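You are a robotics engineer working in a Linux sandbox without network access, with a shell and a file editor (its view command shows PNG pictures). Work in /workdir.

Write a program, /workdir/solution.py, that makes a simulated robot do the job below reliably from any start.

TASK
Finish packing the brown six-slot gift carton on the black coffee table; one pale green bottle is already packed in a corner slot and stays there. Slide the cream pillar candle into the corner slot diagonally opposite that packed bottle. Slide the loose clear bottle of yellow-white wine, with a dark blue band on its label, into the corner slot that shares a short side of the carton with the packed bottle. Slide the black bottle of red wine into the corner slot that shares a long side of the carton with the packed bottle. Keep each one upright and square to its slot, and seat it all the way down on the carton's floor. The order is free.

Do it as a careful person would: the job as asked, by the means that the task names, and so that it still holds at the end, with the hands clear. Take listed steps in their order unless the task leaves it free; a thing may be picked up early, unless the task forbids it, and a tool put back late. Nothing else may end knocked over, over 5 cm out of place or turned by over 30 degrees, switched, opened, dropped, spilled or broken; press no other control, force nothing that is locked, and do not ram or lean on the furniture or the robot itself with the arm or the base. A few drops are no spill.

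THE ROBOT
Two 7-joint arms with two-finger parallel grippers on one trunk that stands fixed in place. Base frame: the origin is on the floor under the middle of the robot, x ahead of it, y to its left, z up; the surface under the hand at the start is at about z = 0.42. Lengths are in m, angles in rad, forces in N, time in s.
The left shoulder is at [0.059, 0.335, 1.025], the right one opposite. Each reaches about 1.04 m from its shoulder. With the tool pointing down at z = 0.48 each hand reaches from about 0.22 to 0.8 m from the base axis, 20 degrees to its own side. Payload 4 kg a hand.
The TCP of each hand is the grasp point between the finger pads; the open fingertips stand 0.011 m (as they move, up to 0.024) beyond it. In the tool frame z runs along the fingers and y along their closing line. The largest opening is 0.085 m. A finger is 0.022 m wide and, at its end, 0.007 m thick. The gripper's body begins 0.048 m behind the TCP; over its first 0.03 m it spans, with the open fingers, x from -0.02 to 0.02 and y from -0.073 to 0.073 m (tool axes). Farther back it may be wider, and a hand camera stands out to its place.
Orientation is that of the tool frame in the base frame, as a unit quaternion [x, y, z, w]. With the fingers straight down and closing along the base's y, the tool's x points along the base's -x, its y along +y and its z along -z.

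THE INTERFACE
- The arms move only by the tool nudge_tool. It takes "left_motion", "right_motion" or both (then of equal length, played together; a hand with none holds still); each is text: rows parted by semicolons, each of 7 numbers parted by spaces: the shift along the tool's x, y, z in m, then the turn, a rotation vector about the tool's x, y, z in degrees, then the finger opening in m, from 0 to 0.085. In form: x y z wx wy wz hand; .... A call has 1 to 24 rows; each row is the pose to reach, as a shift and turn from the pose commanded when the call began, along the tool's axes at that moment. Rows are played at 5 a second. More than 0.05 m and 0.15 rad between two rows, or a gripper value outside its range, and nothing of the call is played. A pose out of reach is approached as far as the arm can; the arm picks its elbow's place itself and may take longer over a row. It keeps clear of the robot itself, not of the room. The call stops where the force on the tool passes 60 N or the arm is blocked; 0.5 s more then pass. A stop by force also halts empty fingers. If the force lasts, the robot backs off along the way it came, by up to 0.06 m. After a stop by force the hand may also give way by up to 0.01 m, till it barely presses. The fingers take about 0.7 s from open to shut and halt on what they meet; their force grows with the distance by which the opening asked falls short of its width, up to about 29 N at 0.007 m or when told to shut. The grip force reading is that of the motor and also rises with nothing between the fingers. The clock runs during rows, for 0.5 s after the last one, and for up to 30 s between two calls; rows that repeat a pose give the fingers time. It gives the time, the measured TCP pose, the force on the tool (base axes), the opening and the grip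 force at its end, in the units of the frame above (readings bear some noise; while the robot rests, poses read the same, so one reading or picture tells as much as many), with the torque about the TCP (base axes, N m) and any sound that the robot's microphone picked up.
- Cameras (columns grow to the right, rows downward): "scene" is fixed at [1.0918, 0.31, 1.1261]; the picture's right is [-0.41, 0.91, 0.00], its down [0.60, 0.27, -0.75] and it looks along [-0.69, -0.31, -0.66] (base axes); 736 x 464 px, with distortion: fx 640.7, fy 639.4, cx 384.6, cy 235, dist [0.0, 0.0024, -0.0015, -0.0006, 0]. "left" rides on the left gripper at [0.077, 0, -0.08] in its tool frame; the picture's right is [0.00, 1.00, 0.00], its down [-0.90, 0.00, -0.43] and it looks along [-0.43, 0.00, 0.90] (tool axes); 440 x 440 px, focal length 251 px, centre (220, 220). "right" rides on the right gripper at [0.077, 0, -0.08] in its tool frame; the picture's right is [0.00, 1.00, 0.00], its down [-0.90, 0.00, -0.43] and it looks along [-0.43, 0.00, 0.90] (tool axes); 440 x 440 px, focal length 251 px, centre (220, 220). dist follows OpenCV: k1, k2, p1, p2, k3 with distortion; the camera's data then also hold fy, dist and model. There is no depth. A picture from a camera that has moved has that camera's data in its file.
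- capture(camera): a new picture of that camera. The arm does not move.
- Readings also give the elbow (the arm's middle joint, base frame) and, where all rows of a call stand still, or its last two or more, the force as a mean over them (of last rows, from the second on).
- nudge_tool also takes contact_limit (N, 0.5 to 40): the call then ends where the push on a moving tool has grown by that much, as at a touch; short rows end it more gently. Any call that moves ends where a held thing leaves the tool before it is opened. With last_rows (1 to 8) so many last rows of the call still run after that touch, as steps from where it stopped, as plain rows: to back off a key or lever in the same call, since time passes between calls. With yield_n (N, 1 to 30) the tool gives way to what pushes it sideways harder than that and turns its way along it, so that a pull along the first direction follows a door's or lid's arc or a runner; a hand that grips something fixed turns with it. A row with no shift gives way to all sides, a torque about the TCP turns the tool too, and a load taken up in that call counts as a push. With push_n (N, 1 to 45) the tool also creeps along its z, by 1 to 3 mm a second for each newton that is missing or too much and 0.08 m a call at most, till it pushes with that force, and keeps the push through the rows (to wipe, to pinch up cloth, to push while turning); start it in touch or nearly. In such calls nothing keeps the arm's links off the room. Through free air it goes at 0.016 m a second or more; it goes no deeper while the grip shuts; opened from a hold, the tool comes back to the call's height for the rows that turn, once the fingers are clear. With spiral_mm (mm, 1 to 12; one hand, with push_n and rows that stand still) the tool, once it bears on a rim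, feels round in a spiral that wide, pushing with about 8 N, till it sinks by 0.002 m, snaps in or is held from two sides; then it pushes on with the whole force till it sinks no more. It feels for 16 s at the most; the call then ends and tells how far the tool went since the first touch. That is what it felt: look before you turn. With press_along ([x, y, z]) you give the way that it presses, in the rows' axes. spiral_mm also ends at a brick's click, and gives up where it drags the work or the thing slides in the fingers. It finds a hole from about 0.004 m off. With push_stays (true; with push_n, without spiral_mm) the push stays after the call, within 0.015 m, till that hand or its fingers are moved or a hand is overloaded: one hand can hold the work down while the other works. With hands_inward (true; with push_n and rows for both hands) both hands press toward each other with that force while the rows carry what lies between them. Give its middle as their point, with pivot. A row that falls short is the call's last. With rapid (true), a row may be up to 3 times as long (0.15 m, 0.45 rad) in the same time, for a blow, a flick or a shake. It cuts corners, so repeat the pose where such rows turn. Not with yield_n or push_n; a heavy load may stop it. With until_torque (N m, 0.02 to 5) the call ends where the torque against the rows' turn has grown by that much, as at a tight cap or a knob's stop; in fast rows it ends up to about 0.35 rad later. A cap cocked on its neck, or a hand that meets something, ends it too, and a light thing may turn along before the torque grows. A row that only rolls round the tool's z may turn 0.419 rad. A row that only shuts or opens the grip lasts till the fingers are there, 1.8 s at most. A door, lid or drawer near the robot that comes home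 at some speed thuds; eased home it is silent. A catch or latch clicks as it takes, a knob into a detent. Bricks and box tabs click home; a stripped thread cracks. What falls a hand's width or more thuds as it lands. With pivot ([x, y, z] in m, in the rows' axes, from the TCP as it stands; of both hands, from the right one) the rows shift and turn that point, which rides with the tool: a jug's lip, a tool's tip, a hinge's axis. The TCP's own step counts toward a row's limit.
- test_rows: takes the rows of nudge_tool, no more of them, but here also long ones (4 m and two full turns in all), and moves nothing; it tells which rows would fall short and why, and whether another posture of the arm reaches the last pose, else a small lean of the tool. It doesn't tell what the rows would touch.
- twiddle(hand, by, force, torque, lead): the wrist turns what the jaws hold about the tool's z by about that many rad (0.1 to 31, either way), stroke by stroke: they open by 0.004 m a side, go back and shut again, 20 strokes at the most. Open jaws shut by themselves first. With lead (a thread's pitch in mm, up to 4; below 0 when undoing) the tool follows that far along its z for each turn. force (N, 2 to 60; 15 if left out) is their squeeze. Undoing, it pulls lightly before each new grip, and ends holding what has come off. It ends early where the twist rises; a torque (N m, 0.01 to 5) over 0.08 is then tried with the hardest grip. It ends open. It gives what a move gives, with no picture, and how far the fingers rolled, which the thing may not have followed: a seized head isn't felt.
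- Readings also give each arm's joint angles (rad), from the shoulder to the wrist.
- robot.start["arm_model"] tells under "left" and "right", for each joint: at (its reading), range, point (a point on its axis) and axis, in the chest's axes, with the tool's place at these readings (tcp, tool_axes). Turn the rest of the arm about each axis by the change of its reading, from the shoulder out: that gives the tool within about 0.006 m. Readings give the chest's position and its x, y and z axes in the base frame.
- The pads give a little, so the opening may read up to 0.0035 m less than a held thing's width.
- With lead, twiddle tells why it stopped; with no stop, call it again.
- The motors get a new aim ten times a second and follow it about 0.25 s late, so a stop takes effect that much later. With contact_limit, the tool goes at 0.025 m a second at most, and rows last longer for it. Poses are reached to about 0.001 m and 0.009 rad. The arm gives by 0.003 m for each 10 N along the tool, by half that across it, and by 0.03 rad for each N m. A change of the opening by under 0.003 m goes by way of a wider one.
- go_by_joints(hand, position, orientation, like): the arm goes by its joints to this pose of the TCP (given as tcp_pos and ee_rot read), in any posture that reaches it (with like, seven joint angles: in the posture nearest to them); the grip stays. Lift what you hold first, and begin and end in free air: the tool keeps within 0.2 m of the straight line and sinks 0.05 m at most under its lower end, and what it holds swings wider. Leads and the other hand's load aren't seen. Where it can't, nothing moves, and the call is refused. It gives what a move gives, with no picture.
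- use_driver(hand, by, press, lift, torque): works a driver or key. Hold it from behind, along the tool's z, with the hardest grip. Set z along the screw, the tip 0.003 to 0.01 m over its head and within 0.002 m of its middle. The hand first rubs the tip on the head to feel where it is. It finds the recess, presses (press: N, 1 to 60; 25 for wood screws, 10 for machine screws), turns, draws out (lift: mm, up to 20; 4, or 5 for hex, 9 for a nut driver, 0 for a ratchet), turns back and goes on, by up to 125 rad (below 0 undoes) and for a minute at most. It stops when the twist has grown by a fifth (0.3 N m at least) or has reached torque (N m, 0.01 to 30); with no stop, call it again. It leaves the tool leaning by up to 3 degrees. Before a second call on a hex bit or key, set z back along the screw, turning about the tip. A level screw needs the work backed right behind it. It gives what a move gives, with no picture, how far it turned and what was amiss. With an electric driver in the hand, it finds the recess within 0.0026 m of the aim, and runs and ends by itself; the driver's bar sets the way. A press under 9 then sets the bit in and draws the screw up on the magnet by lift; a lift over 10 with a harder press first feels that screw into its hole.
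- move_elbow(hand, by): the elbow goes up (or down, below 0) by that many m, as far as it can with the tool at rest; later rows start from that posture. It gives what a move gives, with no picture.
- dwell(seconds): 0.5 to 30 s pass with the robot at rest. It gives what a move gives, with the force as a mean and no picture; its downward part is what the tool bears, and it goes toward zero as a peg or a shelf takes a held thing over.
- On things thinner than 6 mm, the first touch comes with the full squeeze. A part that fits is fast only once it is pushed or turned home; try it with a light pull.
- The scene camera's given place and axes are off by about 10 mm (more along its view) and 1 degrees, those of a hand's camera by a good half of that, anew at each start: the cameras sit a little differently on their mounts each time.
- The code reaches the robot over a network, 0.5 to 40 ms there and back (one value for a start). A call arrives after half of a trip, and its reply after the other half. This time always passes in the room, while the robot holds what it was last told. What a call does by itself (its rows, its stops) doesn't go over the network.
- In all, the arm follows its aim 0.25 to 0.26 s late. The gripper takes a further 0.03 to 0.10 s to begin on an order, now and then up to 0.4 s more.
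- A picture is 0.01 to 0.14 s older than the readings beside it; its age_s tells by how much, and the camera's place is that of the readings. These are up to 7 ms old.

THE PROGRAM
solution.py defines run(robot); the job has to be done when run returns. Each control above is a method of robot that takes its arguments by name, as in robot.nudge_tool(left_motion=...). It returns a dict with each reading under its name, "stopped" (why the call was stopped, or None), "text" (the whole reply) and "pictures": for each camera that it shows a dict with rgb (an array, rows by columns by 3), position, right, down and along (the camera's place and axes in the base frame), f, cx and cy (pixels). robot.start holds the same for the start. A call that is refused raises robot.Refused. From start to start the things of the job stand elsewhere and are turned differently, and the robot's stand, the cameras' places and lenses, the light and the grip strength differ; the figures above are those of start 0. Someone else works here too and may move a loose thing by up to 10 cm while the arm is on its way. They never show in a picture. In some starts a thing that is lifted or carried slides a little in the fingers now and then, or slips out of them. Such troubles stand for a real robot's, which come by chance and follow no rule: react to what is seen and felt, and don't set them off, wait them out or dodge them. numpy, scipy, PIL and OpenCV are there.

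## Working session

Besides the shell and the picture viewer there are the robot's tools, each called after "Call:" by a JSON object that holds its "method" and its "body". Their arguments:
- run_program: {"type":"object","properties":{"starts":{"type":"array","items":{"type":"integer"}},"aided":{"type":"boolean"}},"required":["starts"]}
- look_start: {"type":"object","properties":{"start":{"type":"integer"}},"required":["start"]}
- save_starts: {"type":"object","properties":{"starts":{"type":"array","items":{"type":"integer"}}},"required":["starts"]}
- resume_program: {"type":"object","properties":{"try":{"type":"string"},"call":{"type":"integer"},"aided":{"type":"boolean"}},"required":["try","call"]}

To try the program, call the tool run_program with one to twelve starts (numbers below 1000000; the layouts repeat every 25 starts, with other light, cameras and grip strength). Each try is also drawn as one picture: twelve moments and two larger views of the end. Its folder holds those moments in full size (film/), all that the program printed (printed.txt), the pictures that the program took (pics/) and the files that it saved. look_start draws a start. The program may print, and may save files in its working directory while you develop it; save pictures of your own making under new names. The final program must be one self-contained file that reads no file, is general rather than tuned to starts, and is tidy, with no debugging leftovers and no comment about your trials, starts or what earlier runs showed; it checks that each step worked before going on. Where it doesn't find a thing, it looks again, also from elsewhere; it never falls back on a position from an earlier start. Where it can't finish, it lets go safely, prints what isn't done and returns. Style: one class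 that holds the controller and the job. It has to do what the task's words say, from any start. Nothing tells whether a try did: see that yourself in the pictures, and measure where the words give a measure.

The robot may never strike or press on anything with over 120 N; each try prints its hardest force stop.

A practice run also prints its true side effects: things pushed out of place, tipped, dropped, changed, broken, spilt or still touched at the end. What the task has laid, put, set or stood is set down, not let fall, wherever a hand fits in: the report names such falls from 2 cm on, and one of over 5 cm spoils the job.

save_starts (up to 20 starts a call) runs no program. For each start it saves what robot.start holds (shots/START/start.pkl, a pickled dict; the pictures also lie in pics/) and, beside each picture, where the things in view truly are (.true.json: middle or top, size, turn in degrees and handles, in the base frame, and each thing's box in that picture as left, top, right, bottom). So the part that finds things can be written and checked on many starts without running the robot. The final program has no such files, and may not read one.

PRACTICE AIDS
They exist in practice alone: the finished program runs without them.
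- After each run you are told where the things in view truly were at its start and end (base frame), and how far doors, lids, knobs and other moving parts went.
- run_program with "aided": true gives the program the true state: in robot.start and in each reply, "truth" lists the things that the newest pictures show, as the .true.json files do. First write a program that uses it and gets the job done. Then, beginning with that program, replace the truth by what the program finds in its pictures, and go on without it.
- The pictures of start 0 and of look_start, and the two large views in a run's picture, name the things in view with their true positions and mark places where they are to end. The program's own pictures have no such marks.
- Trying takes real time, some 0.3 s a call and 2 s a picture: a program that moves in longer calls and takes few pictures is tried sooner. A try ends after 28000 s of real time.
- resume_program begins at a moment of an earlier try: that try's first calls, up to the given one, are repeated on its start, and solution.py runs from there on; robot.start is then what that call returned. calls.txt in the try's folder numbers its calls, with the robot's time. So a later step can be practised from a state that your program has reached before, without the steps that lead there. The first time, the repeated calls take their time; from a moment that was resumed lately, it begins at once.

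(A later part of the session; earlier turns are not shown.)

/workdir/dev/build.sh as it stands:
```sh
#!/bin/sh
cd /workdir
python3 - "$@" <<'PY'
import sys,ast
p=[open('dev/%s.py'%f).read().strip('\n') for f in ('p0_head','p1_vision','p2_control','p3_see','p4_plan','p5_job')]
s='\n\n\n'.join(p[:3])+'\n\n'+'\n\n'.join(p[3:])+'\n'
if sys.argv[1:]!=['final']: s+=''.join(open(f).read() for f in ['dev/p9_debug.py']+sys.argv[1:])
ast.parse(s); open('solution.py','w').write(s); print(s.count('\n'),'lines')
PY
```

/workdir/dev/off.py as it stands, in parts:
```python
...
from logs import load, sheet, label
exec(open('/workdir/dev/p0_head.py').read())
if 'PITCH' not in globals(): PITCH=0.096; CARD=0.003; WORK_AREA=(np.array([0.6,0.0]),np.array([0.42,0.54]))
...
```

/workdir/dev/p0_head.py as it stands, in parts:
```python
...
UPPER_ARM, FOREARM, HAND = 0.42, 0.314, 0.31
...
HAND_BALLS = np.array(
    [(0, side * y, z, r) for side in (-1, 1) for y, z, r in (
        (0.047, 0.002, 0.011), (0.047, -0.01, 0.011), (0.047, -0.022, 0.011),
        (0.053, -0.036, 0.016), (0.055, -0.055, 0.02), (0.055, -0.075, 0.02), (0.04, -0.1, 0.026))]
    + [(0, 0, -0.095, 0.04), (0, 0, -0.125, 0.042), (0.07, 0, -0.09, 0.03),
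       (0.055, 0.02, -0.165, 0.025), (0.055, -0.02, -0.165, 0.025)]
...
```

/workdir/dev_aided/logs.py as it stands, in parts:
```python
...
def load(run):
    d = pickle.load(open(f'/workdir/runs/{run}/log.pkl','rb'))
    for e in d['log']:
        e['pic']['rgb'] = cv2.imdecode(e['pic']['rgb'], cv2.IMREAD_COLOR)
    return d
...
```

```bash
cd /workdir; ls; ls dev; wc -l solution.py; cat solution.py | sed -n 1,330p
```

```text
dev
dev_aided
dev_v2
pics
runs
shots
solution.py
start0
base0.py
build.sh
check.py
exp1.py
exp2.py
fault1.py
fault2.py
fault3.py
logs.py
margins.py
moved.py
off.py
off2.py
p0_head.py
p1_vision.py
p2_control.py
p3_aided.py
p3_see.py
p4_plan.py
p5_job.py
p9_debug.py
plantest.py
sheet.py
slides.py
sub.py
951 solution.py
"""Pack a pillar candle and two wine bottles into the free corner slots of a six-slot carton.

A hand's state is (x, y, z, heading, tilt): the place of the TCP, the compass direction of the
tool's x axis, and how far the fingers lean that way from straight down. The closing line stays
level, so an upright thing stays upright while only the heading changes.
"""
from collections import Counter
from itertools import permutations

import cv2
import numpy as np
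from scipy import ndimage
from scipy.optimize import least_squares
from scipy.spatial.transform import Rotation

# The things: outline as (height, radius) pairs, mass, and how far under the top the TCP grips.
OUTLINE = {
    "candle": np.array([[0, 0.038], [0.17, 0.038]]),
    "white": np.array([[0, 0.0375], [0.19, 0.0375], [0.21, 0.03], [0.23, 0.016], [0.297, 0.015]]),
    "red": np.array([[0, 0.04], [0.13, 0.04], [0.18, 0.03], [0.23, 0.016], [0.292, 0.015]]),
}
OUTLINE["packed"] = OUTLINE["white"]
MASS = {"candle": 0.7, "white": 1.25, "red": 1.3}
GRIP_DEPTH = {"candle": 0.023, "white": 0.03, "red": 0.03}
TITLE = {"candle": "pillar candle", "white": "white wine bottle", "red": "red wine bottle"}

# The carton, in its own frame: first axis along the long side.
TABLE_Z = 0.42
FLOOR_Z, DIVIDER_Z, RIM_Z = TABLE_Z + 0.004, TABLE_Z + 0.14, TABLE_Z + 0.16
CARTON_HALF = np.array([0.147, 0.099])
PITCH, CARD = 0.096, 0.003  # from slot to slot, and the thickness of walls and dividers
# Each thing's corner, as a mirror image of the packed bottle's corner.
MIRROR = {"packed": (1, 1), "candle": (-1, -1), "white": (1, -1), "red": (-1, 1)}

# The robot.
SIDE = {"left": 1, "right": -1}
UPPER_ARM, FOREARM, HAND = 0.42, 0.314, 0.31
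OPEN = 0.085
SAFE_MOMENT = 3.48          # kg m about the shoulder that the arm lifts with ease
MOST_MOMENT = 3.65          # and the most that it lifts without sagging
TRAVEL_Z = TABLE_Z + 0.5    # the empty hand passes over everything at this height
LIFT = 0.35                 # a thing lifted this far passes over everything
FAST, CARRY, SLOW, CREEP = 0.22, 0.16, 0.025, 0.01      # m/s
TILTS = np.radians(np.arange(-10, 71, 10))
SWINGS = np.radians(np.arange(-120, 121, 10))
# Balls (x, y, z, radius) in the tool frame that cover the open hand, its camera and the wrist.
HAND_BALLS = np.array(
    [(0, side * y, z, r) for side in (-1, 1) for y, z, r in (
        (0.047, 0.002, 0.011), (0.047, -0.01, 0.011), (0.047, -0.022, 0.011),
        (0.053, -0.036, 0.016), (0.055, -0.055, 0.02), (0.055, -0.075, 0.02), (0.04, -0.1, 0.026))]
    + [(0, 0, -0.095, 0.04), (0, 0, -0.125, 0.042), (0.07, 0, -0.09, 0.03),
       (0.055, 0.02, -0.165, 0.025), (0.055, -0.02, -0.165, 0.025)]
    + [(0, 0, z, 0.048) for z in (-0.16, -0.2, -0.24, -0.28, -0.32)])

# Where things are looked for (middle and half size), and from where (x, y outward, tilt).
WORK_AREA = np.array([0.6, 0.0]), np.array([0.42, 0.54])
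LOOKOUTS = (0.48, 0.17, 0.0), (0.7, 0.2, 0.38), (0.6, 0.01, 0.38), (0.4, -0.03, 0.1)
LOOKOUT_Z = TABLE_Z + 0.68
DARK_GLASS = 15             # the black bottle is darker than this, the clear one brighter
SPOKES = np.array([(np.cos(angle), np.sin(angle), 0) for angle in np.arange(20) * np.pi / 10])


# ---------------------------------------------------------------- geometry

def wrap(angle):
    return (angle + np.pi) % (2 * np.pi) - np.pi


def norm(vectors):
    return np.linalg.norm(vectors, axis=-1)


def ramp(value, low, high):
    return np.clip((value - low) / (high - low), 0, 1)


def turned(xy, angle):
    c, s = np.cos(angle), np.sin(angle)
    return np.asarray(xy) @ np.array([[c, s], [-s, c]])


def at_height(xy, z):
    xy = np.asarray(xy)
    return np.concatenate([xy, np.broadcast_to(z, xy.shape[:-1])[..., None]], axis=-1)


def height(name):
    return OUTLINE[name][-1, 0]


def grid_around(xy, half, step):
    x, y = (np.arange(-size, size + step / 2, step) for size in np.broadcast_to(half, 2))
    return np.stack(np.meshgrid(x, y, indexing="ij"), axis=-1) + xy


def tool_axes(heading, tilt):
    """Rotation matrices whose columns are the tool's axes."""
    heading, tilt = np.broadcast_arrays(heading, tilt)
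    c, s = np.cos(heading), np.sin(heading)
    x = np.stack([np.cos(tilt) * c, np.cos(tilt) * s, np.sin(tilt)], axis=-1)
    z = np.stack([np.sin(tilt) * c, np.sin(tilt) * s, -np.cos(tilt)], axis=-1)
    return np.stack([x, np.cross(z, x), z], axis=-1)


def shoulder_moment(elbow, wrist, tcp, load):
    """Moment of arm and load (kg m) on the lifting joint; places count from the shoulder."""
    way = elbow[..., :2] / norm(elbow[..., :2])[..., None]
    return ((1.98 * elbow + 2.0 * wrist + (1.134 + load) * tcp)[..., :2] * way).sum(axis=-1)


def elbow_places(wrist):
    """The elbow at its highest and swung out to the side; places count from the shoulder."""
    reach = norm(wrist)[..., None]
    cosine = np.clip((reach ** 2 + UPPER_ARM ** 2 - FOREARM ** 2) / (2 * reach * UPPER_ARM), -1, 1)
    side = np.cross(wrist, [0, 0, 1]) / norm(wrist[..., :2])[..., None]
    return [UPPER_ARM * (cosine * wrist / reach + np.sqrt(1 - cosine ** 2) * way)
            for way in (np.cross(side, wrist / reach), side)]


def distance_to_thing(points, name, xy):
    levels = np.linspace(0, height(name), 16)
    radii = np.interp(levels, *OUTLINE[name].T)
    outside = np.maximum(norm(points[..., :2] - xy)[..., None] - radii, 0)
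    return np.hypot(outside, points[..., 2:] - FLOOR_Z - levels).min(axis=-1)


def distance_to_carton(points, carton):
    outside = np.abs(turned(points[..., :2] - carton[:2], -carton[2])) - CARTON_HALF
    return np.hypot(norm(np.maximum(outside, 0)), np.maximum(points[..., 2] - RIM_Z, 0))


# ---------------------------------------------------------------- pictures
# A view is a hand camera's picture. Its "mount" tells how that camera sits off its given place,
# as a shift and a turn in its own axes; all views of one camera share that array.

def camera_frame(view, mount):
    axes = np.array([view["right"], view["down"], view["along"]])
    return view["position"] + mount[:3] @ axes, Rotation.from_rotvec(mount[3:]).as_matrix() @ axes


def project(view, points):
    """Places in the picture, counted from its centre in focal lengths."""
    place, axes = camera_frame(view, view["mount"])
    rays = (points - place) @ axes.T
    return rays[..., :2] / np.maximum(rays[..., 2:], 1e-3)


def colours(view, points):
    pixels = np.float32(view["f"] * project(view, points) + [view["cx"], view["cy"]])
    found = cv2.remap(np.float32(view["rgb"]), pixels.reshape(len(points), -1, 2), None,
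                      cv2.INTER_LINEAR, borderMode=cv2.BORDER_REPLICATE)
    return found.reshape(points.shape)


def in_sight(view, points, feet=None):
    """Which points the picture shows, clear of the fingers and of things with their feet there."""
    column, row = np.moveaxis(project(view, points), -1, 0)
    width = np.where(row < 0.14, 0.83, 0 if view["holding"] else 0.32)
    clear = (np.abs(column) < width) & (row > -0.83) & (row < 0.62)
    place = camera_frame(view, view["mount"])[0]
    for name, foot in (feet or {}).items():
        levels = np.linspace(0, height(name), 30)
        share = (foot[2] + levels - place[2]) / (points[..., 2:] - place[2])
        passing = place[:2] + share[..., None] * (points[..., None, :2] - place[:2])
        inside = norm(passing - foot[:2]) < np.interp(levels, *OUTLINE[name].T) + 0.005
        clear &= ~(inside & (share < 1)).any(axis=-1)
    return clear


def carton_edges(carton):
    """Middles, normals and the normals' axis numbers of short pieces of the card's top edges."""
    pieces = []
    for axis, dividers in enumerate(([-PITCH / 2, PITCH / 2], [0])):
        wall, length = CARTON_HALF[axis] - CARD / 2, PITCH * (2 + axis)
        lines = [(-wall, RIM_Z), (wall, RIM_Z)] + [(across, DIVIDER_Z) for across in dividers]
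        pieces += [(*np.roll([across, along], axis), z, axis) for across, z in lines
                   for along in np.arange(PITCH / 8, length, PITCH / 4) - length / 2]
    pieces = np.array(pieces)
    axis = pieces[:, 3].astype(int)
    return (at_height(carton[:2] + turned(pieces[:, :2], carton[2]), pieces[:, 2]),
            at_height(turned(np.eye(2)[axis], carton[2]), 0), axis)


def search_carton(views):
    """Rough pose of the grid of thin bright lines that walls and dividers make from above."""
    step = 0.003
    grid = grid_around(*WORK_AREA, step)
    lines = {}
    for z in (RIM_Z, DIVIDER_Z):
        total, count = np.zeros((2, *grid.shape[:2]), np.float32)
        for view in views:
            red = np.log(colours(view, at_height(grid, z))[..., 0] + 30)
            ridge = np.minimum(red - ndimage.grey_opening(red, size=5), 0.3)
            seen = in_sight(view, at_height(grid, z))
            total += seen * (ndimage.gaussian_filter(ridge, 1) - ndimage.gaussian_filter(ridge, 5))
            count += seen
        lines[z] = total / np.maximum(count, 2)
    best = (-np.inf, None)
    for turn in np.radians(np.arange(0, 180, 2)):
        middles = carton_edges(np.array([0, 0, turn]))[0]
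        score = np.zeros(grid.shape[:2])
        for z, picture in lines.items():
            pattern = np.zeros((121, 121), np.float32)
            pattern[tuple(np.rint(middles[middles[:, 2] == z, :2] / step + 60).astype(int).T)] = 1
            score += cv2.filter2D(picture, -1, pattern, borderType=cv2.BORDER_CONSTANT)
        if score.max() > best[0]:
            best = (score.max(), np.array([*grid.reshape(-1, 2)[score.argmax()], turn]))
    return best[1]


def sight_edges(view, carton, feet):
    """Which pieces of the carton's edges the view shows, and the rays to them in its own axes."""
    middles, normals, axis = carton_edges(carton)
    step = 0.00025
    offsets = np.arange(-0.036, 0.036, step)
    across = middles[:, None] + offsets[:, None] * normals[:, None]
    along = np.cross(normals, [0, 0, 1])[:, None, None] * np.linspace(-0.008, 0.008, 7)[:, None]
    profiles = colours(view, across[:, :, None] + along)[..., 0].mean(axis=2)
    slopes = ndimage.gaussian_filter1d(profiles, 0.0008 / step, order=1)
    # The card's edge is brighter than what lies on either side of it.
    half = round(CARD / 2 / step)
    sides = np.maximum([np.roll(slopes, half, axis=1), -np.roll(slopes, -half, axis=1)], 0)
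    strength = np.sqrt(sides + 0.2).sum(axis=0)
    seen = in_sight(view, middles, feet)
    for parallel in (axis == 0, axis == 1):
        votes = ndimage.gaussian_filter1d(strength[parallel & seen].sum(axis=0), 0.001 / step)
        strength[parallel] *= np.abs(offsets - offsets[votes.argmax()]) < 0.006
    found = across[np.arange(len(across)), strength.argmax(axis=1)]
    place, axes = camera_frame(view, view["mount"])
    return seen, (found[seen] - place) @ axes.T


def fit_carton(views, carton, feet=None, mounts=None):
    """The carton's exact pose and the share of its edges that bear it out.

    Given the cameras' mounts by hand, it fits and updates those as well.
    """
    mounts = mounts or {}

    def misses(values):
        middles, normals, _ = carton_edges(values[:3])
        tried = dict(zip(mounts, values[3:].reshape(-1, 6)))
        parts = [mount / np.repeat([0.01, 0.02], 3) for mount in tried.values()]
        for view, (seen, rays) in zip(views, sightings):
            place, axes = camera_frame(view, tried.get(view["hand"], view["mount"]))
            rays = rays @ axes
            hits = place + rays * (middles[seen, 2:] - place[2]) / rays[:, 2:]
            parts.append(((hits - middles[seen]) * normals[seen]).sum(axis=1) / 0.0007)
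        return np.concatenate(parts)

    values = np.concatenate([carton, *mounts.values()])
    for loss in ("soft_l1", "soft_l1", "cauchy"):
        sightings = [sight_edges(view, values[:3], feet) for view in views]
        if sum(seen.sum() for seen, _ in sightings) < 12:
            return carton, 0.0
        values = least_squares(misses, values, loss=loss, x_scale=0.01).x
        for mount, fitted in zip(mounts.values(), values[3:].reshape(-1, 6)):
            mount[:] = fitted
    return values[:3], np.mean(np.abs(misses(values)) < 3)


def likeness(view, name, tops):
    """How much the picture looks like the thing's top at each of these places, from 0 to 1."""
    def ring(*radii):
        return sum(colours(view, tops[:, None] + radius * SPOKES) for radius in radii) / len(radii)

    if name == "candle":    # a pale disc; on the camera's side it merges with the wall below it
        inner, outer = ring(0.033, 0.0355)[..., 2], ring(0.0385, 0.041)[..., 2]
        outline = (tops - view["position"]) @ SPOKES.T > -OUTLINE[name][0, 1]
        contrast = np.tanh(3 * (inner - outer) / (inner + outer + 10))
        contrast = np.maximum(contrast, -0.6 * contrast)
        red, green, blue = ring(0.02).mean(axis=1).T
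        return ((contrast * outline).sum(axis=1) / outline.sum(axis=1)
                * ramp(green, 30, 80) * ramp(blue / (red + 1), 0.42, 0.55))
    # A bottle's top is a gold spot on a dark capsule.
    spot = ring(0.006, 0.009)
    inner, outer = (np.maximum(rgb @ [1, 1, -1.6], 0) for rgb in (spot, ring(0.011, 0.013)))
    contrast = np.tanh(2.5 * (inner - outer) / (inner + outer + 20))
    red, green, blue = np.median(spot, axis=1).T
    return (np.maximum(contrast.mean(axis=1) - 0.5 * contrast.std(axis=1), 0)
            * ramp((green - blue) / (red + 10), 0.15, 0.3))


def find_tops(views, name, xy, half, least):
    """The places around xy, best first, where the views agree that such a thing stands."""
    grid = grid_around(xy, half, 0.003).reshape(-1, 2)
    tops = at_height(grid, TABLE_Z + height(name))
    total, count = np.zeros((2, len(grid)))
    for view in views:
        seen = np.flatnonzero(in_sight(view, tops))
        count[seen] += 1
        for first in range(0, len(seen), 8000):
            part = seen[first:first + 8000]
            total[part] += likeness(view, name, tops[part])
    scores = total / np.maximum(count, min(len(views), 2))
    places = []
    while scores.max() > least:
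        places.append(grid[scores.argmax()])
        scores[norm(grid - places[-1]) < 0.06] = 0
    return places


def best_top(view, name, tops):
    """Likeness and place of the best match among closely spaced places for the thing's top."""
    tops = tops.reshape(-1, 3)
    scores = likeness(view, name, tops)
    near = norm(tops - tops[scores.argmax()]) < 0.008
    weights = near * np.maximum(scores - 0.8 * scores.max(), 1e-9)
    return scores.max(), weights @ tops / weights.sum()


def glass_shade(views, xy):
    """How bright the bottle's shoulder is in blue, which the carton's reflection hardly adds to."""
    shades = []
    for view in views:
        if in_sight(view, at_height(xy, TABLE_Z + height("red"))):
            toward = view["position"][:2] - xy
            facing = SPOKES[SPOKES[:, :2] @ toward >= 0.6 * norm(toward)]
            levels = at_height(np.tile(xy, (4, 1)), TABLE_Z + np.linspace(0.15, 0.18, 4))
            shades.append(np.median(colours(view, levels[:, None] + 0.03 * facing)[..., 2]))
    return np.median(shades) if shades else DARK_GLASS


class Packer:
    """The controller and the job. A step that cannot go on raises RuntimeError."""

    def __init__(self, robot):
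        self.robot = robot
        self.reading = robot.start
        self.shoulder, self.aim, self.heading, self.eye = {}, {}, {}, {}
```

```bash
cd /workdir; sed -n 330,660p solution.py
```

```text
        self.shoulder, self.aim, self.heading, self.eye = {}, {}, {}, {}
        for hand in SIDE:
            model = robot.start["arm_model"][hand]
            place, axes = self.aim[hand] = self.pose(hand)
            self.shoulder[hand] = np.add(robot.start["chest position"], model["point"][1])
            self.eye[hand] = (robot.start["pictures"][hand]["position"] - place) @ axes
            # The heading is counted without wrapping, so that it mirrors the last joint's range.
            self.heading[hand] = (self.azimuth(hand, place)
                                  + np.sign(model["axis"][6][2]) * model["at"][6])
        self.opening = dict.fromkeys(SIDE, OPEN)
        self.held = dict.fromkeys(SIDE)
        self.mount = {hand: np.zeros(6) for hand in SIDE}
        self.carton = None          # x, y, direction of the long side
        self.corner = None          # signs of the packed bottle's corner in the carton's frame
        self.loose = {}             # where the things that still stand on the table are
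        self.done = set()           # the things that were seen standing in their slots
        self.table = []             # points known to lie on the table top
        self.doubted = []           # places that have already caused a new look over the table
        self.failures = Counter()   # by (thing, hand, tilt)

    # ------------------------------------------------------------ motion

    def pose(self, hand):
        return (np.array(self.reading[f"{hand}_tcp_pos"]),
                Rotation.from_quat(self.reading[f"{hand}_ee_rot"]).as_matrix())

    def state(self, hand, pose=None):
        place, axes = pose or self.pose(hand)
        heading = np.arctan2(axes[0, 1], -axes[1, 1])
        heading = self.heading[hand] + wrap(heading - self.heading[hand])
        return np.array([*place, heading, np.arctan2(axes[2, 0], -axes[2, 2])])

    def azimuth(self, hand, xy):
        return np.arctan2(xy[1] - self.shoulder[hand][1], xy[0] - self.shoulder[hand][0])

    def within_reach(self, hand, xy, reach):
        way = np.asarray(xy) - self.shoulder[hand][:2]
        return self.shoulder[hand][:2] + way * min(1, reach / norm(way))

    def rows(self, hand, states):
        place, axes = self.aim[hand]
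        rows = []
        for state in states:
            turn = Rotation.from_matrix(axes.T @ tool_axes(*state[3:])).as_rotvec(degrees=True)
            row = [*axes.T @ (state[:3] - place), *turn, self.opening[hand]]
            rows.append(" ".join(f"{value:.5f}" for value in row))
        return "; ".join(rows)

    def play(self, paths, **options):
        """Play one call of states for each hand; tell why it was stopped, or None."""
        motions = {f"{hand}_motion": self.rows(hand, path) for hand, path in paths.items()}
        self.reading = self.robot.nudge_tool(**motions, **options)
        stopped = self.reading["stopped"]
        for hand, path in paths.items():
            # Rows count from the commanded pose, which is estimated from aim and reading.
            place, axes = self.pose(hand)
            shift = path[-1][:3] - place
            turn = Rotation.from_matrix(tool_axes(*path[-1][3:]) @ axes.T).as_rotvec()
            if not stopped and (norm(shift) > 0.02 or norm(turn) > 0.06):
                stopped = f"the {hand} hand fell short"
            trust = 0 if stopped else 0.6
            self.aim[hand] = (place + trust * shift,
                              Rotation.from_rotvec(trust * turn).as_matrix() @ axes)
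            self.heading[hand] = path[len(path) // 2][3]
            self.heading[hand] = self.state(hand)[3]
        return stopped

    def glide(self, goals, speed, **options):
        """Move hands straight to their goal states; tell why they were stopped, or None."""
        starts = {hand: self.state(hand, self.aim[hand]) for hand in goals}
        ways = {hand: np.asarray(goals[hand], float) - starts[hand] for hand in goals}
        steps = max(max(norm(way[:3]) * 5 / speed, norm(way[3:]) / 0.125, 0.5)
                    for way in ways.values())
        easing = 1 if speed <= SLOW else 4
        calls = int(np.ceil(steps / (24 - easing)))
        count = int(np.ceil(steps / calls)) + easing - 1
        pace = np.minimum(np.minimum(np.arange(1, count + 1), np.arange(count, 0, -1)), easing)
        share = (np.cumsum(pace) / pace.sum())[:, None]
        for call in range(calls):
            paths = {hand: starts[hand] + (call + share) / calls * ways[hand] for hand in goals}
            stopped = self.play(paths, **options)
            if stopped:
                return stopped
        return None

    def move(self, goals, speed=FAST):
        stopped = self.glide(goals, speed)
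        if stopped:
            raise RuntimeError(stopped)

    def feel(self, hand, goal, speed=SLOW, limit=4):
        """Move gently; tell whether the hand met something on the way."""
        return self.glide({hand: goal}, speed, contact_limit=limit) is not None

    def rise(self, hand, z, speed=FAST):
        state = self.state(hand)
        if state[2] < z - 0.005:
            self.move({hand: [*state[:2], z, *state[3:]]}, speed)

    def set_fingers(self, hand, opening):
        self.opening[hand] = opening
        self.reading = self.robot.nudge_tool(**{f"{hand}_motion": f"0 0 0 0 0 0 {opening}"})

    def wrench(self, hand):
        """Force and torque on the resting tool."""
        self.reading = self.robot.dwell(seconds=0.5)
        return (np.array(self.reading[f"{hand}_mean force"]),
                np.array(self.reading[f"{hand}_wrist_torque"]))

    def upright_state(self, hand, xy):
        """A state at travel height near xy, with the fingers down and the wrist at ease."""
        return np.array([*self.within_reach(hand, xy, 0.6), TRAVEL_Z, self.azimuth(hand, xy), 0])

    def straighten(self, hand):
        """Bring the empty hand up, and its wrist into the posture that the plans assume."""
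        self.rise(hand, TRAVEL_Z - 0.06)
        state = self.state(hand)
        goal = self.upright_state(hand, state[:2])
        stuck = state[4] > 0.4 and self.glide({hand: goal}, FAST)
        joints = self.reading[f"{hand}_joint angles"]
        if stuck or max(abs(joints[2]), abs(joints[4])) > 1.5:
            self.reading = self.robot.go_by_joints(
                hand=hand, position=goal[:3].tolist(),
                orientation=Rotation.from_matrix(tool_axes(*goal[3:])).as_quat().tolist(),
                like=[float(-SIDE[hand] * goal[3]), 0.7, 0, 1.2, 0, 1.2, 0])
            self.aim[hand], self.heading[hand] = self.pose(hand), goal[3]

    def parking(self, hand):
        return np.array([0.42, 0.58 * SIDE[hand], TRAVEL_Z + 0.06, 0, 0])

    def park(self, hand):
        if norm(self.state(hand)[:3] - self.parking(hand)[:3]) > 0.03:
            self.straighten(hand)
            self.move({hand: self.parking(hand)})

    def make_way(self, hand):
        for other in SIDE.keys() - {hand}:
            self.park(other)

    def travel(self, hand, goal):
        """Take the empty hand over everything to a high goal, with the other one out of its way."""
        self.make_way(hand)
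        way = goal - self.state(hand)
        if norm(way[:2]) > 0.12 or norm(way[3:]) > 0.4:
            self.straighten(hand)
            if goal[4] > 0.4:   # turning while leaning far would flip the wrist
                self.move({hand: self.upright_state(hand, goal[:2])})
        self.rise(hand, TRAVEL_Z - 0.06)
        self.move({hand: goal})

    def ease_shoulder(self, hand, load):
        """Swing the elbow out until the shoulder can lift the load at this reach."""
        for _ in range(6):
            place, axes = self.pose(hand)
            elbow = np.array(self.reading[f"{hand}_elbow"])
            arm = np.array([elbow, place - HAND * axes[:, 2], place]) - self.shoulder[hand]
            if shoulder_moment(*arm, load) < SAFE_MOMENT or elbow[2] < TABLE_Z + 0.5:
                return
            self.reading = self.robot.move_elbow(hand=hand, by=-0.04)

    # ------------------------------------------------------------ seeing

    def look(self, hand):
        """A view from the hand's camera, placed by the hand's own reading once it is at rest."""
        self.reading = self.robot.dwell(seconds=0.5)
        place, axes = self.pose(hand)
        view = dict(self.robot.capture(camera=hand)["pictures"][hand], hand=hand,
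                    mount=self.mount[hand], position=place + axes @ self.eye[hand],
                    holding=self.held[hand] is not None)
        if "dist" in view:
            lens, ideal = (np.array([[view["f"], 0, view["cx"]], [0, f, view["cy"]], [0, 0, 1]])
                           for f in (view["fy"], view["f"]))
            view["rgb"] = cv2.undistort(view["rgb"], lens, np.array(view["dist"]), None, ideal)
        return view

    def tour(self, hand, states):
        """Views from these high states, or from as near to them as the arm gets."""
        self.make_way(hand)
        self.straighten(hand)
        views = []
        for state in states:
            self.glide({hand: state}, FAST)
            views.append(self.look(hand))
        return views

    def feet(self):
        """Where the foot of each thing is thought to be."""
        feet = {name: at_height(xy, TABLE_Z) for name, xy in self.loose.items()}
        feet.update({name: at_height(self.slot(name), FLOOR_Z) for name in {"packed", *self.done}})
        for hand, held in self.held.items():
            if held:
                feet[held["name"]] = self.held_foot(hand)
        return feet

    def in_carton(self, xy):
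        return distance_to_carton(at_height(xy, RIM_Z), self.carton) == 0

    def find_carton(self, views):
        """Find the carton and, the first time, calibrate both cameras on it."""
        carton, mounts = search_carton(views), None
        if self.carton is None:
            mounts = self.mount
            for hand, side in SIDE.items():
                mounts[hand][:] = 0
                xy = self.within_reach(hand, carton[:2], 0.66)
                headings = self.azimuth(hand, xy) + side * np.array([1.7, 0, -1.7])
                views = views + self.tour(hand, [[*xy, RIM_Z + 0.29, turn, 0] for turn in headings])
        else:   # the carton looks the same from both ends: keep counting from the same one
            carton[2] = self.carton[2] + wrap(2 * (carton[2] - self.carton[2])) / 2
        carton, share = fit_carton(views, carton, mounts=mounts)
        if share < 0.72:
            raise RuntimeError("the carton is not seen")
        self.carton = carton
        self.table += list(carton[:2] + turned(CARTON_HALF * list(MIRROR.values()), carton[2]))

    def find_things(self, views):
        """Find out what stands in its slot, and where the rest is."""
        bottles = find_tops(views, "white", *WORK_AREA, 0.32)[:3]
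        candles = find_tops(views, "candle", *WORK_AREA, 0.53)[:1]
        if self.corner is None:
            packed = [turned(xy - self.carton[:2], -self.carton[2])
                      for xy in bottles if self.in_carton(xy)]
            if len(packed) != 1 or abs(packed[0][0]) < PITCH / 2:
                raise RuntimeError("the packed bottle is not seen in a corner")
            self.corner = np.sign(packed[0])
        placed = {name: xy for name in MIRROR for xy in (candles if name == "candle" else bottles)
                  if norm(xy - self.slot(name)) < 0.02}
        self.done = placed.keys() - {"packed"}
        by_shade = sorted((glass_shade(views, xy), *xy) for xy in bottles
                          if all(xy is not place for place in placed.values()))
        names = [name for name in ("red", "white") if name not in placed]
        if len(by_shade) == 1 and by_shade[0][0] > DARK_GLASS:
            names.reverse()
        self.loose = {name: np.array(xy) for name, (_, *xy) in zip(names, by_shade)}
        self.loose.update({"candle": xy for xy in candles if "candle" not in placed})
        for xy in self.loose.values():
            self.table += list(xy + 0.04 * SPOKES[:, :2])
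        for name in MASS:
            if name not in placed and name not in self.loose:
                raise RuntimeError(f"the {TITLE[name]} is not seen standing anywhere")

    def survey(self, shift):
        """Look over the whole table and find everything anew; a shift gives other viewpoints."""
        views = []
        for hand in ("right", "left"):
            side = SIDE[hand]
            views += self.tour(hand, [[x, side * (y + 0.06 * shift), LOOKOUT_Z - 0.02 * abs(shift),
                                       -0.3 * side * shift, tilt] for x, y, tilt in LOOKOUTS])
        self.find_carton(views)
        self.find_things(views)

    def pinpoint(self, view, name, xy, foot_z):
        """The exact place of the thing that should be standing near xy."""
        tops = at_height(grid_around(xy, 0.022, 0.001), foot_z + height(name))
        score, top = best_top(view, name, tops)
        if score < 0.5 or norm(top[:2] - xy) > 0.015:
            raise RuntimeError(f"the {TITLE[name]} is not seen where it should stand")
        return top[:2]

    def check_surroundings(self, view, xy):
        """Make sure that the view shows nothing gone from its place, and nothing new near xy."""
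        feet = self.feet()
        standing = {name: foot for name, foot in feet.items() if foot[2] <= FLOOR_Z}
        odd = [place for name, least in (("white", 0.65), ("candle", 0.75))
               for place in find_tops([view], name, xy, 0.15, least)
               if all(norm(foot[:2] - place) > 0.02 for foot in standing.values())]
        for name, foot in standing.items():
            top = foot + [0, 0, height(name)]
            others = {other: place for other, place in feet.items() if other != name}
            tops = at_height(grid_around(top[:2], 0.01, 0.002), top[2])
            if (in_sight(view, top + OUTLINE[name][-1, 1] * SPOKES, others).all()
                    and best_top(view, name, tops)[0] < 0.3):
                odd.append(foot[:2])
        if any(all(norm(place - old) > 0.01 for old in self.doubted) for place in odd):
            self.doubted += odd
            raise RuntimeError("something on the table seems to have been moved")

    def follow_carton(self, view):
        """Bring the carton's pose up to date, if the view shows enough of it."""
        middles, _, axis = carton_edges(self.carton)
        if np.bincount(axis[in_sight(view, middles, self.feet())], minlength=2).min() >= 10:
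            carton, share = fit_carton([view], self.carton, self.feet())
            if share < 0.8:
                raise RuntimeError("the carton is not seen where it stood")
            self.carton = carton

    # ------------------------------------------------------------ planning

    def slot(self, name):
        local = self.corner * MIRROR[name] * [PITCH, PITCH / 2]
        return self.carton[:2] + turned(local, self.carton[2])

    def grips(self, hand, name, xy, others, may_swing_elbow=False):
        """For each tilt, the cost and heading of the best way to hold the thing standing at xy."""
        azimuth = self.azimuth(hand, xy)
        swing = SWINGS
        if name == "candle" and self.in_carton(xy):     # the fingers go into the slot's corners
            swing = wrap(self.carton[2] + np.pi / 4 * np.array([1, 3, 5, 7]) - azimuth)
        axes = tool_axes(azimuth + swing, TILTS[:, None])
        tcp = np.array([*xy, TABLE_Z + height(name) - GRIP_DEPTH[name]])

        balls = tcp + HAND_BALLS[:, :3] @ np.swapaxes(axes, -1, -2)
        gaps = [distance_to_thing(balls, other, place) for other, place in others.items()]
        if not self.in_carton(xy):
            gaps.append(distance_to_carton(balls, self.carton))
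        room = (np.min(gaps, axis=0) - HAND_BALLS[:, 3]).min(axis=-1)
        cost = 0.15 * swing ** 2 + 0.4 * np.abs(TILTS[:, None]) + 60 * np.maximum(0.04 - room, 0)
        vacant = all(norm(xy - place) > 0.06 for place in others.values())
        fine = vacant & (room > 0.008) & (np.abs(swing) < 2.2)

        across = np.array([-np.sin(azimuth), np.cos(azimuth), 0])
        fingers = axes[..., 2]
        for lift in (0, LIFT):
            point = tcp + [0, 0, lift] - self.shoulder[hand]
            wrist = point - HAND * fingers
            elbows = elbow_places(wrist)
            raised, swung = (shoulder_moment(elbow, wrist, point, MASS[name]) for elbow in elbows)
            bend = np.cross((wrist - elbows[0]) / FOREARM, fingers) @ across
            skew = np.abs(fingers @ across)
            fine &= (norm(wrist) > 0.3) & (norm(wrist) < 0.715)
            fine &= skew < 0.25 + np.maximum(bend, -0.5 * bend)
            fine &= (raised < SAFE_MOMENT) | may_swing_elbow & (swung < MOST_MOMENT)
            fine &= wrist[..., 2] + self.shoulder[hand][2] > TABLE_Z + 0.365
            cost += (20 * np.maximum(norm(wrist) - 0.68, 0) + 0.5 * np.maximum(0.3 - bend, 0)
                     + 4 * np.maximum(raised - SAFE_MOMENT + 0.15, 0) + 4 * (raised > SAFE_MOMENT)
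                     + 40 * np.maximum(swung - SAFE_MOMENT, 0))
        cost[~fine] = np.inf
        cost += [[0.3 * self.failures[name, hand, tilt] ** 2] for tilt in TILTS]
        return cost.min(axis=1), azimuth + swing[cost.argmin(axis=1)]

    def best_leg(self, name, source, spot, others):
```

```bash
cd /workdir; sed -n 660,960p solution.py
```

```text
    def best_leg(self, name, source, spot, others):
        """The best single carry from source to a spot on the table, or with None to the slot."""
        target = self.slot(name) if spot is None else spot
        legs = []
        for hand in SIDE:
            first, pick = self.grips(hand, name, source, others, may_swing_elbow=True)
            second, place = self.grips(hand, name, target, others)
            i = np.argmin(first + second)
            legs.append(dict(cost=first[i] + second[i], name=name, hand=hand, tilt=TILTS[i],
                             pick=pick[i], place=place[i], spot=spot))
        return min(legs, key=lambda leg: leg["cost"])

    def free_spots(self, others):
        """A few (cost, place) on the table where a thing can stand within reach of both hands."""
        hull = cv2.convexHull(np.float32(self.table))
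        low, high = np.min(self.table, axis=0), np.max(self.table, axis=0)
        grid = np.mgrid[low[0]:high[0]:0.01, low[1]:high[1]:0.01].reshape(2, -1).T
        inside = np.array([cv2.pointPolygonTest(hull, tuple(xy), True) for xy in grid])
        room = np.min([distance_to_carton(at_height(grid, TABLE_Z), self.carton)]
                      + [norm(grid - xy) - 0.04 for xy in others.values()], axis=0) - 0.04
        reach = np.max([norm(grid - self.shoulder[hand][:2]) for hand in SIDE], axis=0)
        cost = (20 * np.maximum(0.06 - room, 0) + 15 * np.maximum(0.1 - inside, 0)
                + 10 * np.maximum(reach - 0.62, 0))
        cost[(inside < 0.04) | (room < 0.015)] = np.inf
        spots = []
        while len(spots) < 3 and np.isfinite(cost.min()):
            spots.append((cost.min(), grid[cost.argmin()]))
            cost[norm(grid - spots[-1][1]) < 0.05] = np.inf
        return spots

    def route(self, name, packed):
        """Cost and first leg of the thing's way to its slot once the named things are packed.

        Where no one grip serves at both ends, the thing is stood on the table in between.
        """
        others = {other: self.loose[other] if other in self.loose.keys() - packed
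                  else self.slot(other) for other in OUTLINE if other != name}
        direct = self.best_leg(name, self.loose[name], None, others)
        routes = [(direct["cost"], direct)]
        detour = 2.5
        if direct["cost"] > detour:
            for cost, spot in self.free_spots(others):
                first = self.best_leg(name, self.loose[name], spot, others)
                second = self.best_leg(name, spot, None, others)
                routes.append((detour + cost + first["cost"] + second["cost"], first))
        return min(routes, key=lambda route: route[0])

    def next_leg(self):
        """First leg of the best order in which to pack the loose things, or None."""
        failed = Counter(name for name, _, _ in self.failures.elements())
        names = [name for name in MASS if name in self.loose and failed[name] < 8]
        routes, best = {}, (np.inf, None)
        for order in filter(None, permutations(names)):
            steps = [(name, frozenset(order[:i])) for i, name in enumerate(order)]
            routes.update({step: self.route(*step) for step in steps if step not in routes})
            total = sum(min(routes[step][0], 100) for step in steps)
            if np.isfinite(routes[steps[0]][0]) and total < best[0] - 1e-6:
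                best = (total, routes[steps[0]][1])
        return best[1]

    # ------------------------------------------------------------ handling

    def holding_state(self, hand, xy, foot_z, heading):
        """The state that puts the held thing's foot at this place."""
        held = self.held[hand]
        return np.array([*xy - turned(held["offset"], heading), foot_z + held["hang"],
                         heading, held["tilt"]])

    def held_foot(self, hand):
        held, state = self.held[hand], self.state(hand)
        return state[:3] + at_height(turned(held["offset"], state[3]), -held["hang"])

    def bears(self, hand):
        """Whether the resting hand carries the weight of the thing that it grips."""
        return -self.wrench(hand)[0][2] > 0.7 * 9.81 * MASS[self.held[hand]["name"]]

    def check_grip(self, hand):
        name = self.held[hand]["name"]
        if abs(self.reading[f"{hand}_finger_gap"] - 2 * OUTLINE[name][-1, 1]) > 0.007:
            raise RuntimeError(f"the {TITLE[name]} is not in the fingers")

    def check_lifted(self, hand):
        """Make sure that the thing hangs in the fingers, and still deep enough to be carried."""
        name = self.held[hand]["name"]
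        self.check_grip(hand)
        if not self.bears(hand):
            raise RuntimeError(f"the hand does not bear the {TITLE[name]}")
        view = self.look(hand)
        top = self.held_foot(hand) + [0, 0, height(name)]
        places = grid_around(top[:2], 0.001 if name == "candle" else 0.004, 0.001)
        tops = np.array([at_height(places, top[2] - z) for z in np.arange(-0.006, 0.05, 0.0015)])
        score, seen = best_top(view, name, tops)
        slide = top[2] - seen[2]
        if score > 0.5 and slide > 0.016:
            raise RuntimeError(f"the {TITLE[name]} has slid by {1000 * slide:.0f} mm")

    def pick(self, leg):
        """Grip the thing near its top and lift it over everything."""
        name, hand, posture = leg["name"], leg["hand"], (leg["pick"], leg["tilt"])
        top = TABLE_Z + height(name)
        grip_z, near_z, clear_z = top - GRIP_DEPTH[name], top + 0.045, TABLE_Z + 0.33
        self.travel(hand, np.array([*self.loose[name], TRAVEL_Z, *posture]))
        view = self.look(hand)
        xy = self.pinpoint(view, name, self.loose[name], TABLE_Z)
        self.check_surroundings(view, xy)

        target = self.slot(name) if leg["spot"] is None else leg["spot"]
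        way = np.array([[*xy, z, *posture] for z in (grip_z, grip_z + LIFT)]
                       + [[*target, z, leg["place"], leg["tilt"]] for z in (grip_z + LIFT, grip_z)])
        answer = self.robot.test_rows(**{f"{hand}_motion": self.rows(hand, way)})["text"]
        if "fall short" in answer:
            raise RuntimeError(f"the {hand} arm does not reach all the way")

        self.move({hand: [*xy, max(near_z, clear_z), *posture]})
        if near_z < clear_z and self.feel(hand, [*xy, near_z, *posture]):
            raise RuntimeError(f"the hand met something over the {TITLE[name]}")
        self.ease_shoulder(hand, MASS[name])
        xy = self.pinpoint(self.look(hand), name, xy, TABLE_Z)
        if norm(xy - self.state(hand)[:2]) > 0.002:
            self.move({hand: [*xy, near_z, *posture]}, SLOW)
        if self.feel(hand, [*xy, grip_z, *posture]):
            raise RuntimeError(f"the fingers met something beside the {TITLE[name]}")

        self.set_fingers(hand, 0)
        state = self.state(hand)
        # The fingers centre the thing along their closing line, but not across it.
        self.held[hand] = dict(name=name, hang=state[2] - TABLE_Z, tilt=state[4], source=state,
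                               offset=turned(xy - state[:2], -state[3]) * [1, 0])
        del self.loose[name]
        self.check_grip(hand)
        for lift, speed in ((0.05, 0.06), (LIFT, CARRY)):
            self.rise(hand, grip_z + lift, speed)
            self.check_lifted(hand)

    def lower(self, hand, goal, speed, limit):
        """Lower the held thing gently toward the goal; tell whether something bears it first."""
        for _ in range(8):
            if not self.feel(hand, goal, speed, limit):
                return False
            # A jerk in the fingers stops the hand too; only a real touch pushes back for good.
            self.check_grip(hand)
            self.glide({hand: self.state(hand) - [0, 0, 0.0025, 0, 0]}, CREEP)
            if not self.bears(hand):
                self.check_grip(hand)
                return True
        raise RuntimeError(f"the {TITLE[self.held[hand]['name']]} keeps catching on something")

    def enter_slot(self, hand, xy, heading):
        """Lower the held thing's foot past rim and dividers, moving off any edge that it meets."""
        name, hang = self.held[hand]["name"], self.held[hand]["hang"]
        self.move({hand: self.holding_state(hand, xy, RIM_Z + 0.045, heading)}, CARRY)
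        for _ in range(6):
            inside = self.holding_state(hand, xy, DIVIDER_Z - 0.02, heading)
            if not self.lower(hand, inside, 0.02, 3):
                return xy
            # The torque of the touch tells on which side of the foot the edge is.
            force, torque = self.wrench(hand)
            above = self.state(hand) + [0, 0, 0.01, 0, 0]
            self.move({hand: above}, SLOW)
            force, torque = np.subtract((force, torque), self.wrench(hand))
            edge = np.array([-torque[1], torque[0]]) - hang * force[:2]
            step = -0.004 * edge / max(norm(edge), 0.05)
            self.move({hand: above + [*step, 0, 0, 0]}, SLOW)
            xy = xy + step
        raise RuntimeError(f"the {TITLE[name]} does not go into its slot")

    def set_down(self, hand, xy, floor_z, heading):
        """Lower the held thing till the floor bears it, then let go and draw the hand up."""
        name = self.held[hand]["name"]
        seat = self.holding_state(hand, xy, floor_z, heading)
        borne = (self.state(hand)[2] > seat[2] + 0.025
                 and self.lower(hand, seat + [0, 0, 0.02, 0, 0], SLOW, 4)
                 or self.lower(hand, seat - [0, 0, 0.012, 0, 0], CREEP, 6 * MASS[name]))
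        # A thing that has slid in the fingers lands early, but by less than the grip is deep.
        if not borne or self.state(hand)[2] > seat[2] + GRIP_DEPTH[name] + 0.03:
            raise RuntimeError(f"the {TITLE[name]} does not come to rest on its floor")
        self.let_go(hand)

    def let_go(self, hand):
        self.set_fingers(hand, OPEN)
        self.held[hand] = None
        if self.state(hand)[2] < TABLE_Z + 0.33:
            self.rise(hand, self.state(hand)[2] + 0.06, 0.06)
        self.rise(hand, TRAVEL_Z - 0.06)

    def stand(self, hand, xy, heading):
        """Stand the held thing on the table, from straight above."""
        low = self.holding_state(hand, xy, RIM_Z + 0.06, heading)
        if self.state(hand)[2] > low[2]:
            self.move({hand: low}, CARRY)
        self.set_down(hand, xy, TABLE_Z, heading)

    def bring_over(self, hand, xy, heading):
        over = self.holding_state(hand, xy, TABLE_Z + LIFT, heading)
        self.rise(hand, over[2], CARRY)
        self.move({hand: over}, CARRY)
        self.check_grip(hand)

    def insert(self, hand, heading):
        """Slide the held thing into its slot, down to the carton's floor."""
        name = self.held[hand]["name"]
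        for _ in range(3):
            slot, turn = self.slot(name), self.carton[2]
            self.bring_over(hand, slot, heading)
            view = self.look(hand)
            self.follow_carton(view)
            self.check_surroundings(view, slot)
            heading += self.carton[2] - turn
            if norm(self.slot(name) - slot) < 0.006:
                break
        else:
            raise RuntimeError("the carton does not stay in its place")
        self.set_down(hand, self.enter_slot(hand, self.slot(name), heading), FLOOR_Z, heading)

    def carry(self, leg):
        """Take a thing to its slot or to a spot on the table, and see that it stands there."""
        name, hand, spot = leg["name"], leg["hand"], leg["spot"]
        self.pick(leg)
        if spot is None:
            self.insert(hand, leg["place"])
            view = self.look(hand)
            self.pinpoint(view, name, self.slot(name), FLOOR_Z)
            self.done.add(name)
            self.follow_carton(view)
        else:
            self.bring_over(hand, spot, leg["place"])
            self.check_surroundings(self.look(hand), spot)
            self.stand(hand, spot, leg["place"])
            self.loose[name] = self.pinpoint(self.look(hand), name, spot, TABLE_Z)

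    def put_back(self, hand):
        """Stand what the hand still holds where it was taken from, and bring the hand up, open."""
        held = self.held[hand]
        if held and self.reading[f"{hand}_finger_gap"] > 0.015:
            heading = held["source"][3]
            xy = held["source"][:2] + turned(held["offset"], heading)
            if norm(self.held_foot(hand)[:2] - xy) > 0.02:
                self.bring_over(hand, xy, heading)
            if self.bears(hand):
                self.stand(hand, xy, heading)
        if self.opening[hand] < OPEN or self.state(hand)[2] < TRAVEL_Z - 0.1:
            self.let_go(hand)

    def free_hands(self):
        """Leave both hands empty; as a last resort, lower the load where it is."""
        for hand in SIDE:
            if not any(self.attempt(self.put_back, hand) for _ in range(3)) and self.held[hand]:
                xy, heading = self.held_foot(hand)[:2], self.state(hand)[3]
                self.lower(hand, self.holding_state(hand, xy, TABLE_Z - 0.01, heading), SLOW, 4)
                self.let_go(hand)

    # ------------------------------------------------------------ the job

    def attempt(self, step, *arguments):
        """Take a step; tell whether it worked, and print why not."""
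        try:
            step(*arguments)
        except (RuntimeError, self.robot.Refused) as trouble:
            print(f"Trouble: {trouble}.")
            return False
        return True

    def pack(self):
        """Carry leg after leg; look over the table first, after any trouble, and at the end."""
        leg = None
        for _ in range(40):
            if leg is None:
                for shift in (0, 1, -1, 2):
                    if self.attempt(self.survey, shift):
                        break
                leg = self.next_leg()
                if leg is None:
                    return
            if self.attempt(self.carry, leg):
                leg = self.next_leg()
            else:
                self.failures[leg["name"], leg["hand"], leg["tilt"]] += 1
                self.free_hands()
                leg = None

    def run(self):
        self.attempt(self.pack)
        self.attempt(self.free_hands)
        for hand in SIDE:
            self.attempt(self.park, hand)
        for name in MASS:
            print(f"The {TITLE[name]} stands in its slot." if name in self.done
                  else f"Not done: the {TITLE[name]} is not in its slot.")


def run(robot):
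    Packer(robot).run()
```

```bash
cd /workdir; python3 - <<'EOF'
import re
def sub(path, old, new):
    s = open(path).read()
    assert s.count(old) == 1, (path, old, s.count(old))
    open(path, "w").write(s.replace(old, new))

sub("dev/p0_head.py", "UPPER_ARM, FOREARM, HAND = 0.42, 0.314, 0.31\n",
    "UPPER_ARM, FOREARM, HAND = 0.42, 0.314, 0.31\nELBOW_MASS, WRIST_MASS, TOOL_MASS = 1.98, 2.0, 1.134    # the arm's own mass, lumped at three places\n")
import glob
for p in glob.glob("dev/p[0-5]*.py"):
    s = open(p).read()
    if "1.98 * elbow" in s:
        sub(p, "    return ((1.98 * elbow + 2.0 * wrist + (1.134 + load) * tcp)[..., :2] * way).sum(axis=-1)\n",
            "    moment = ELBOW_MASS * elbow + WRIST_MASS * wrist + (TOOL_MASS + load) * tcp\n"
            "    return (moment[..., :2] * way).sum(axis=-1)\n")
sub("dev/p4_plan.py", "        balls = tcp + HAND_BALLS",
    "        # The open hand needs room among the other things.\n        balls = tcp + HAND_BALLS")
sub("dev/p4_plan.py", "        across = np.array([-np.sin(azimuth)",
    "        # Low and lifted, the wrist has to be within reach, above the bottles and bent enough\n"
    "        # not to flip, and the shoulder has to bear the load.\n        across = np.array([-np.sin(azimuth)")
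EOF
dev/build.sh final; python3 -m py_compile solution.py && echo ok; awk 'length>100' solution.py; wc -l solution.py; grep -n "truth\|open(\|pickle" solution.py; ls runs | tail -5
```

```text
956 lines
ok
956 solution.py
017_start5080
017_start6081
017_start7082
017_start8083
017_start9084
```

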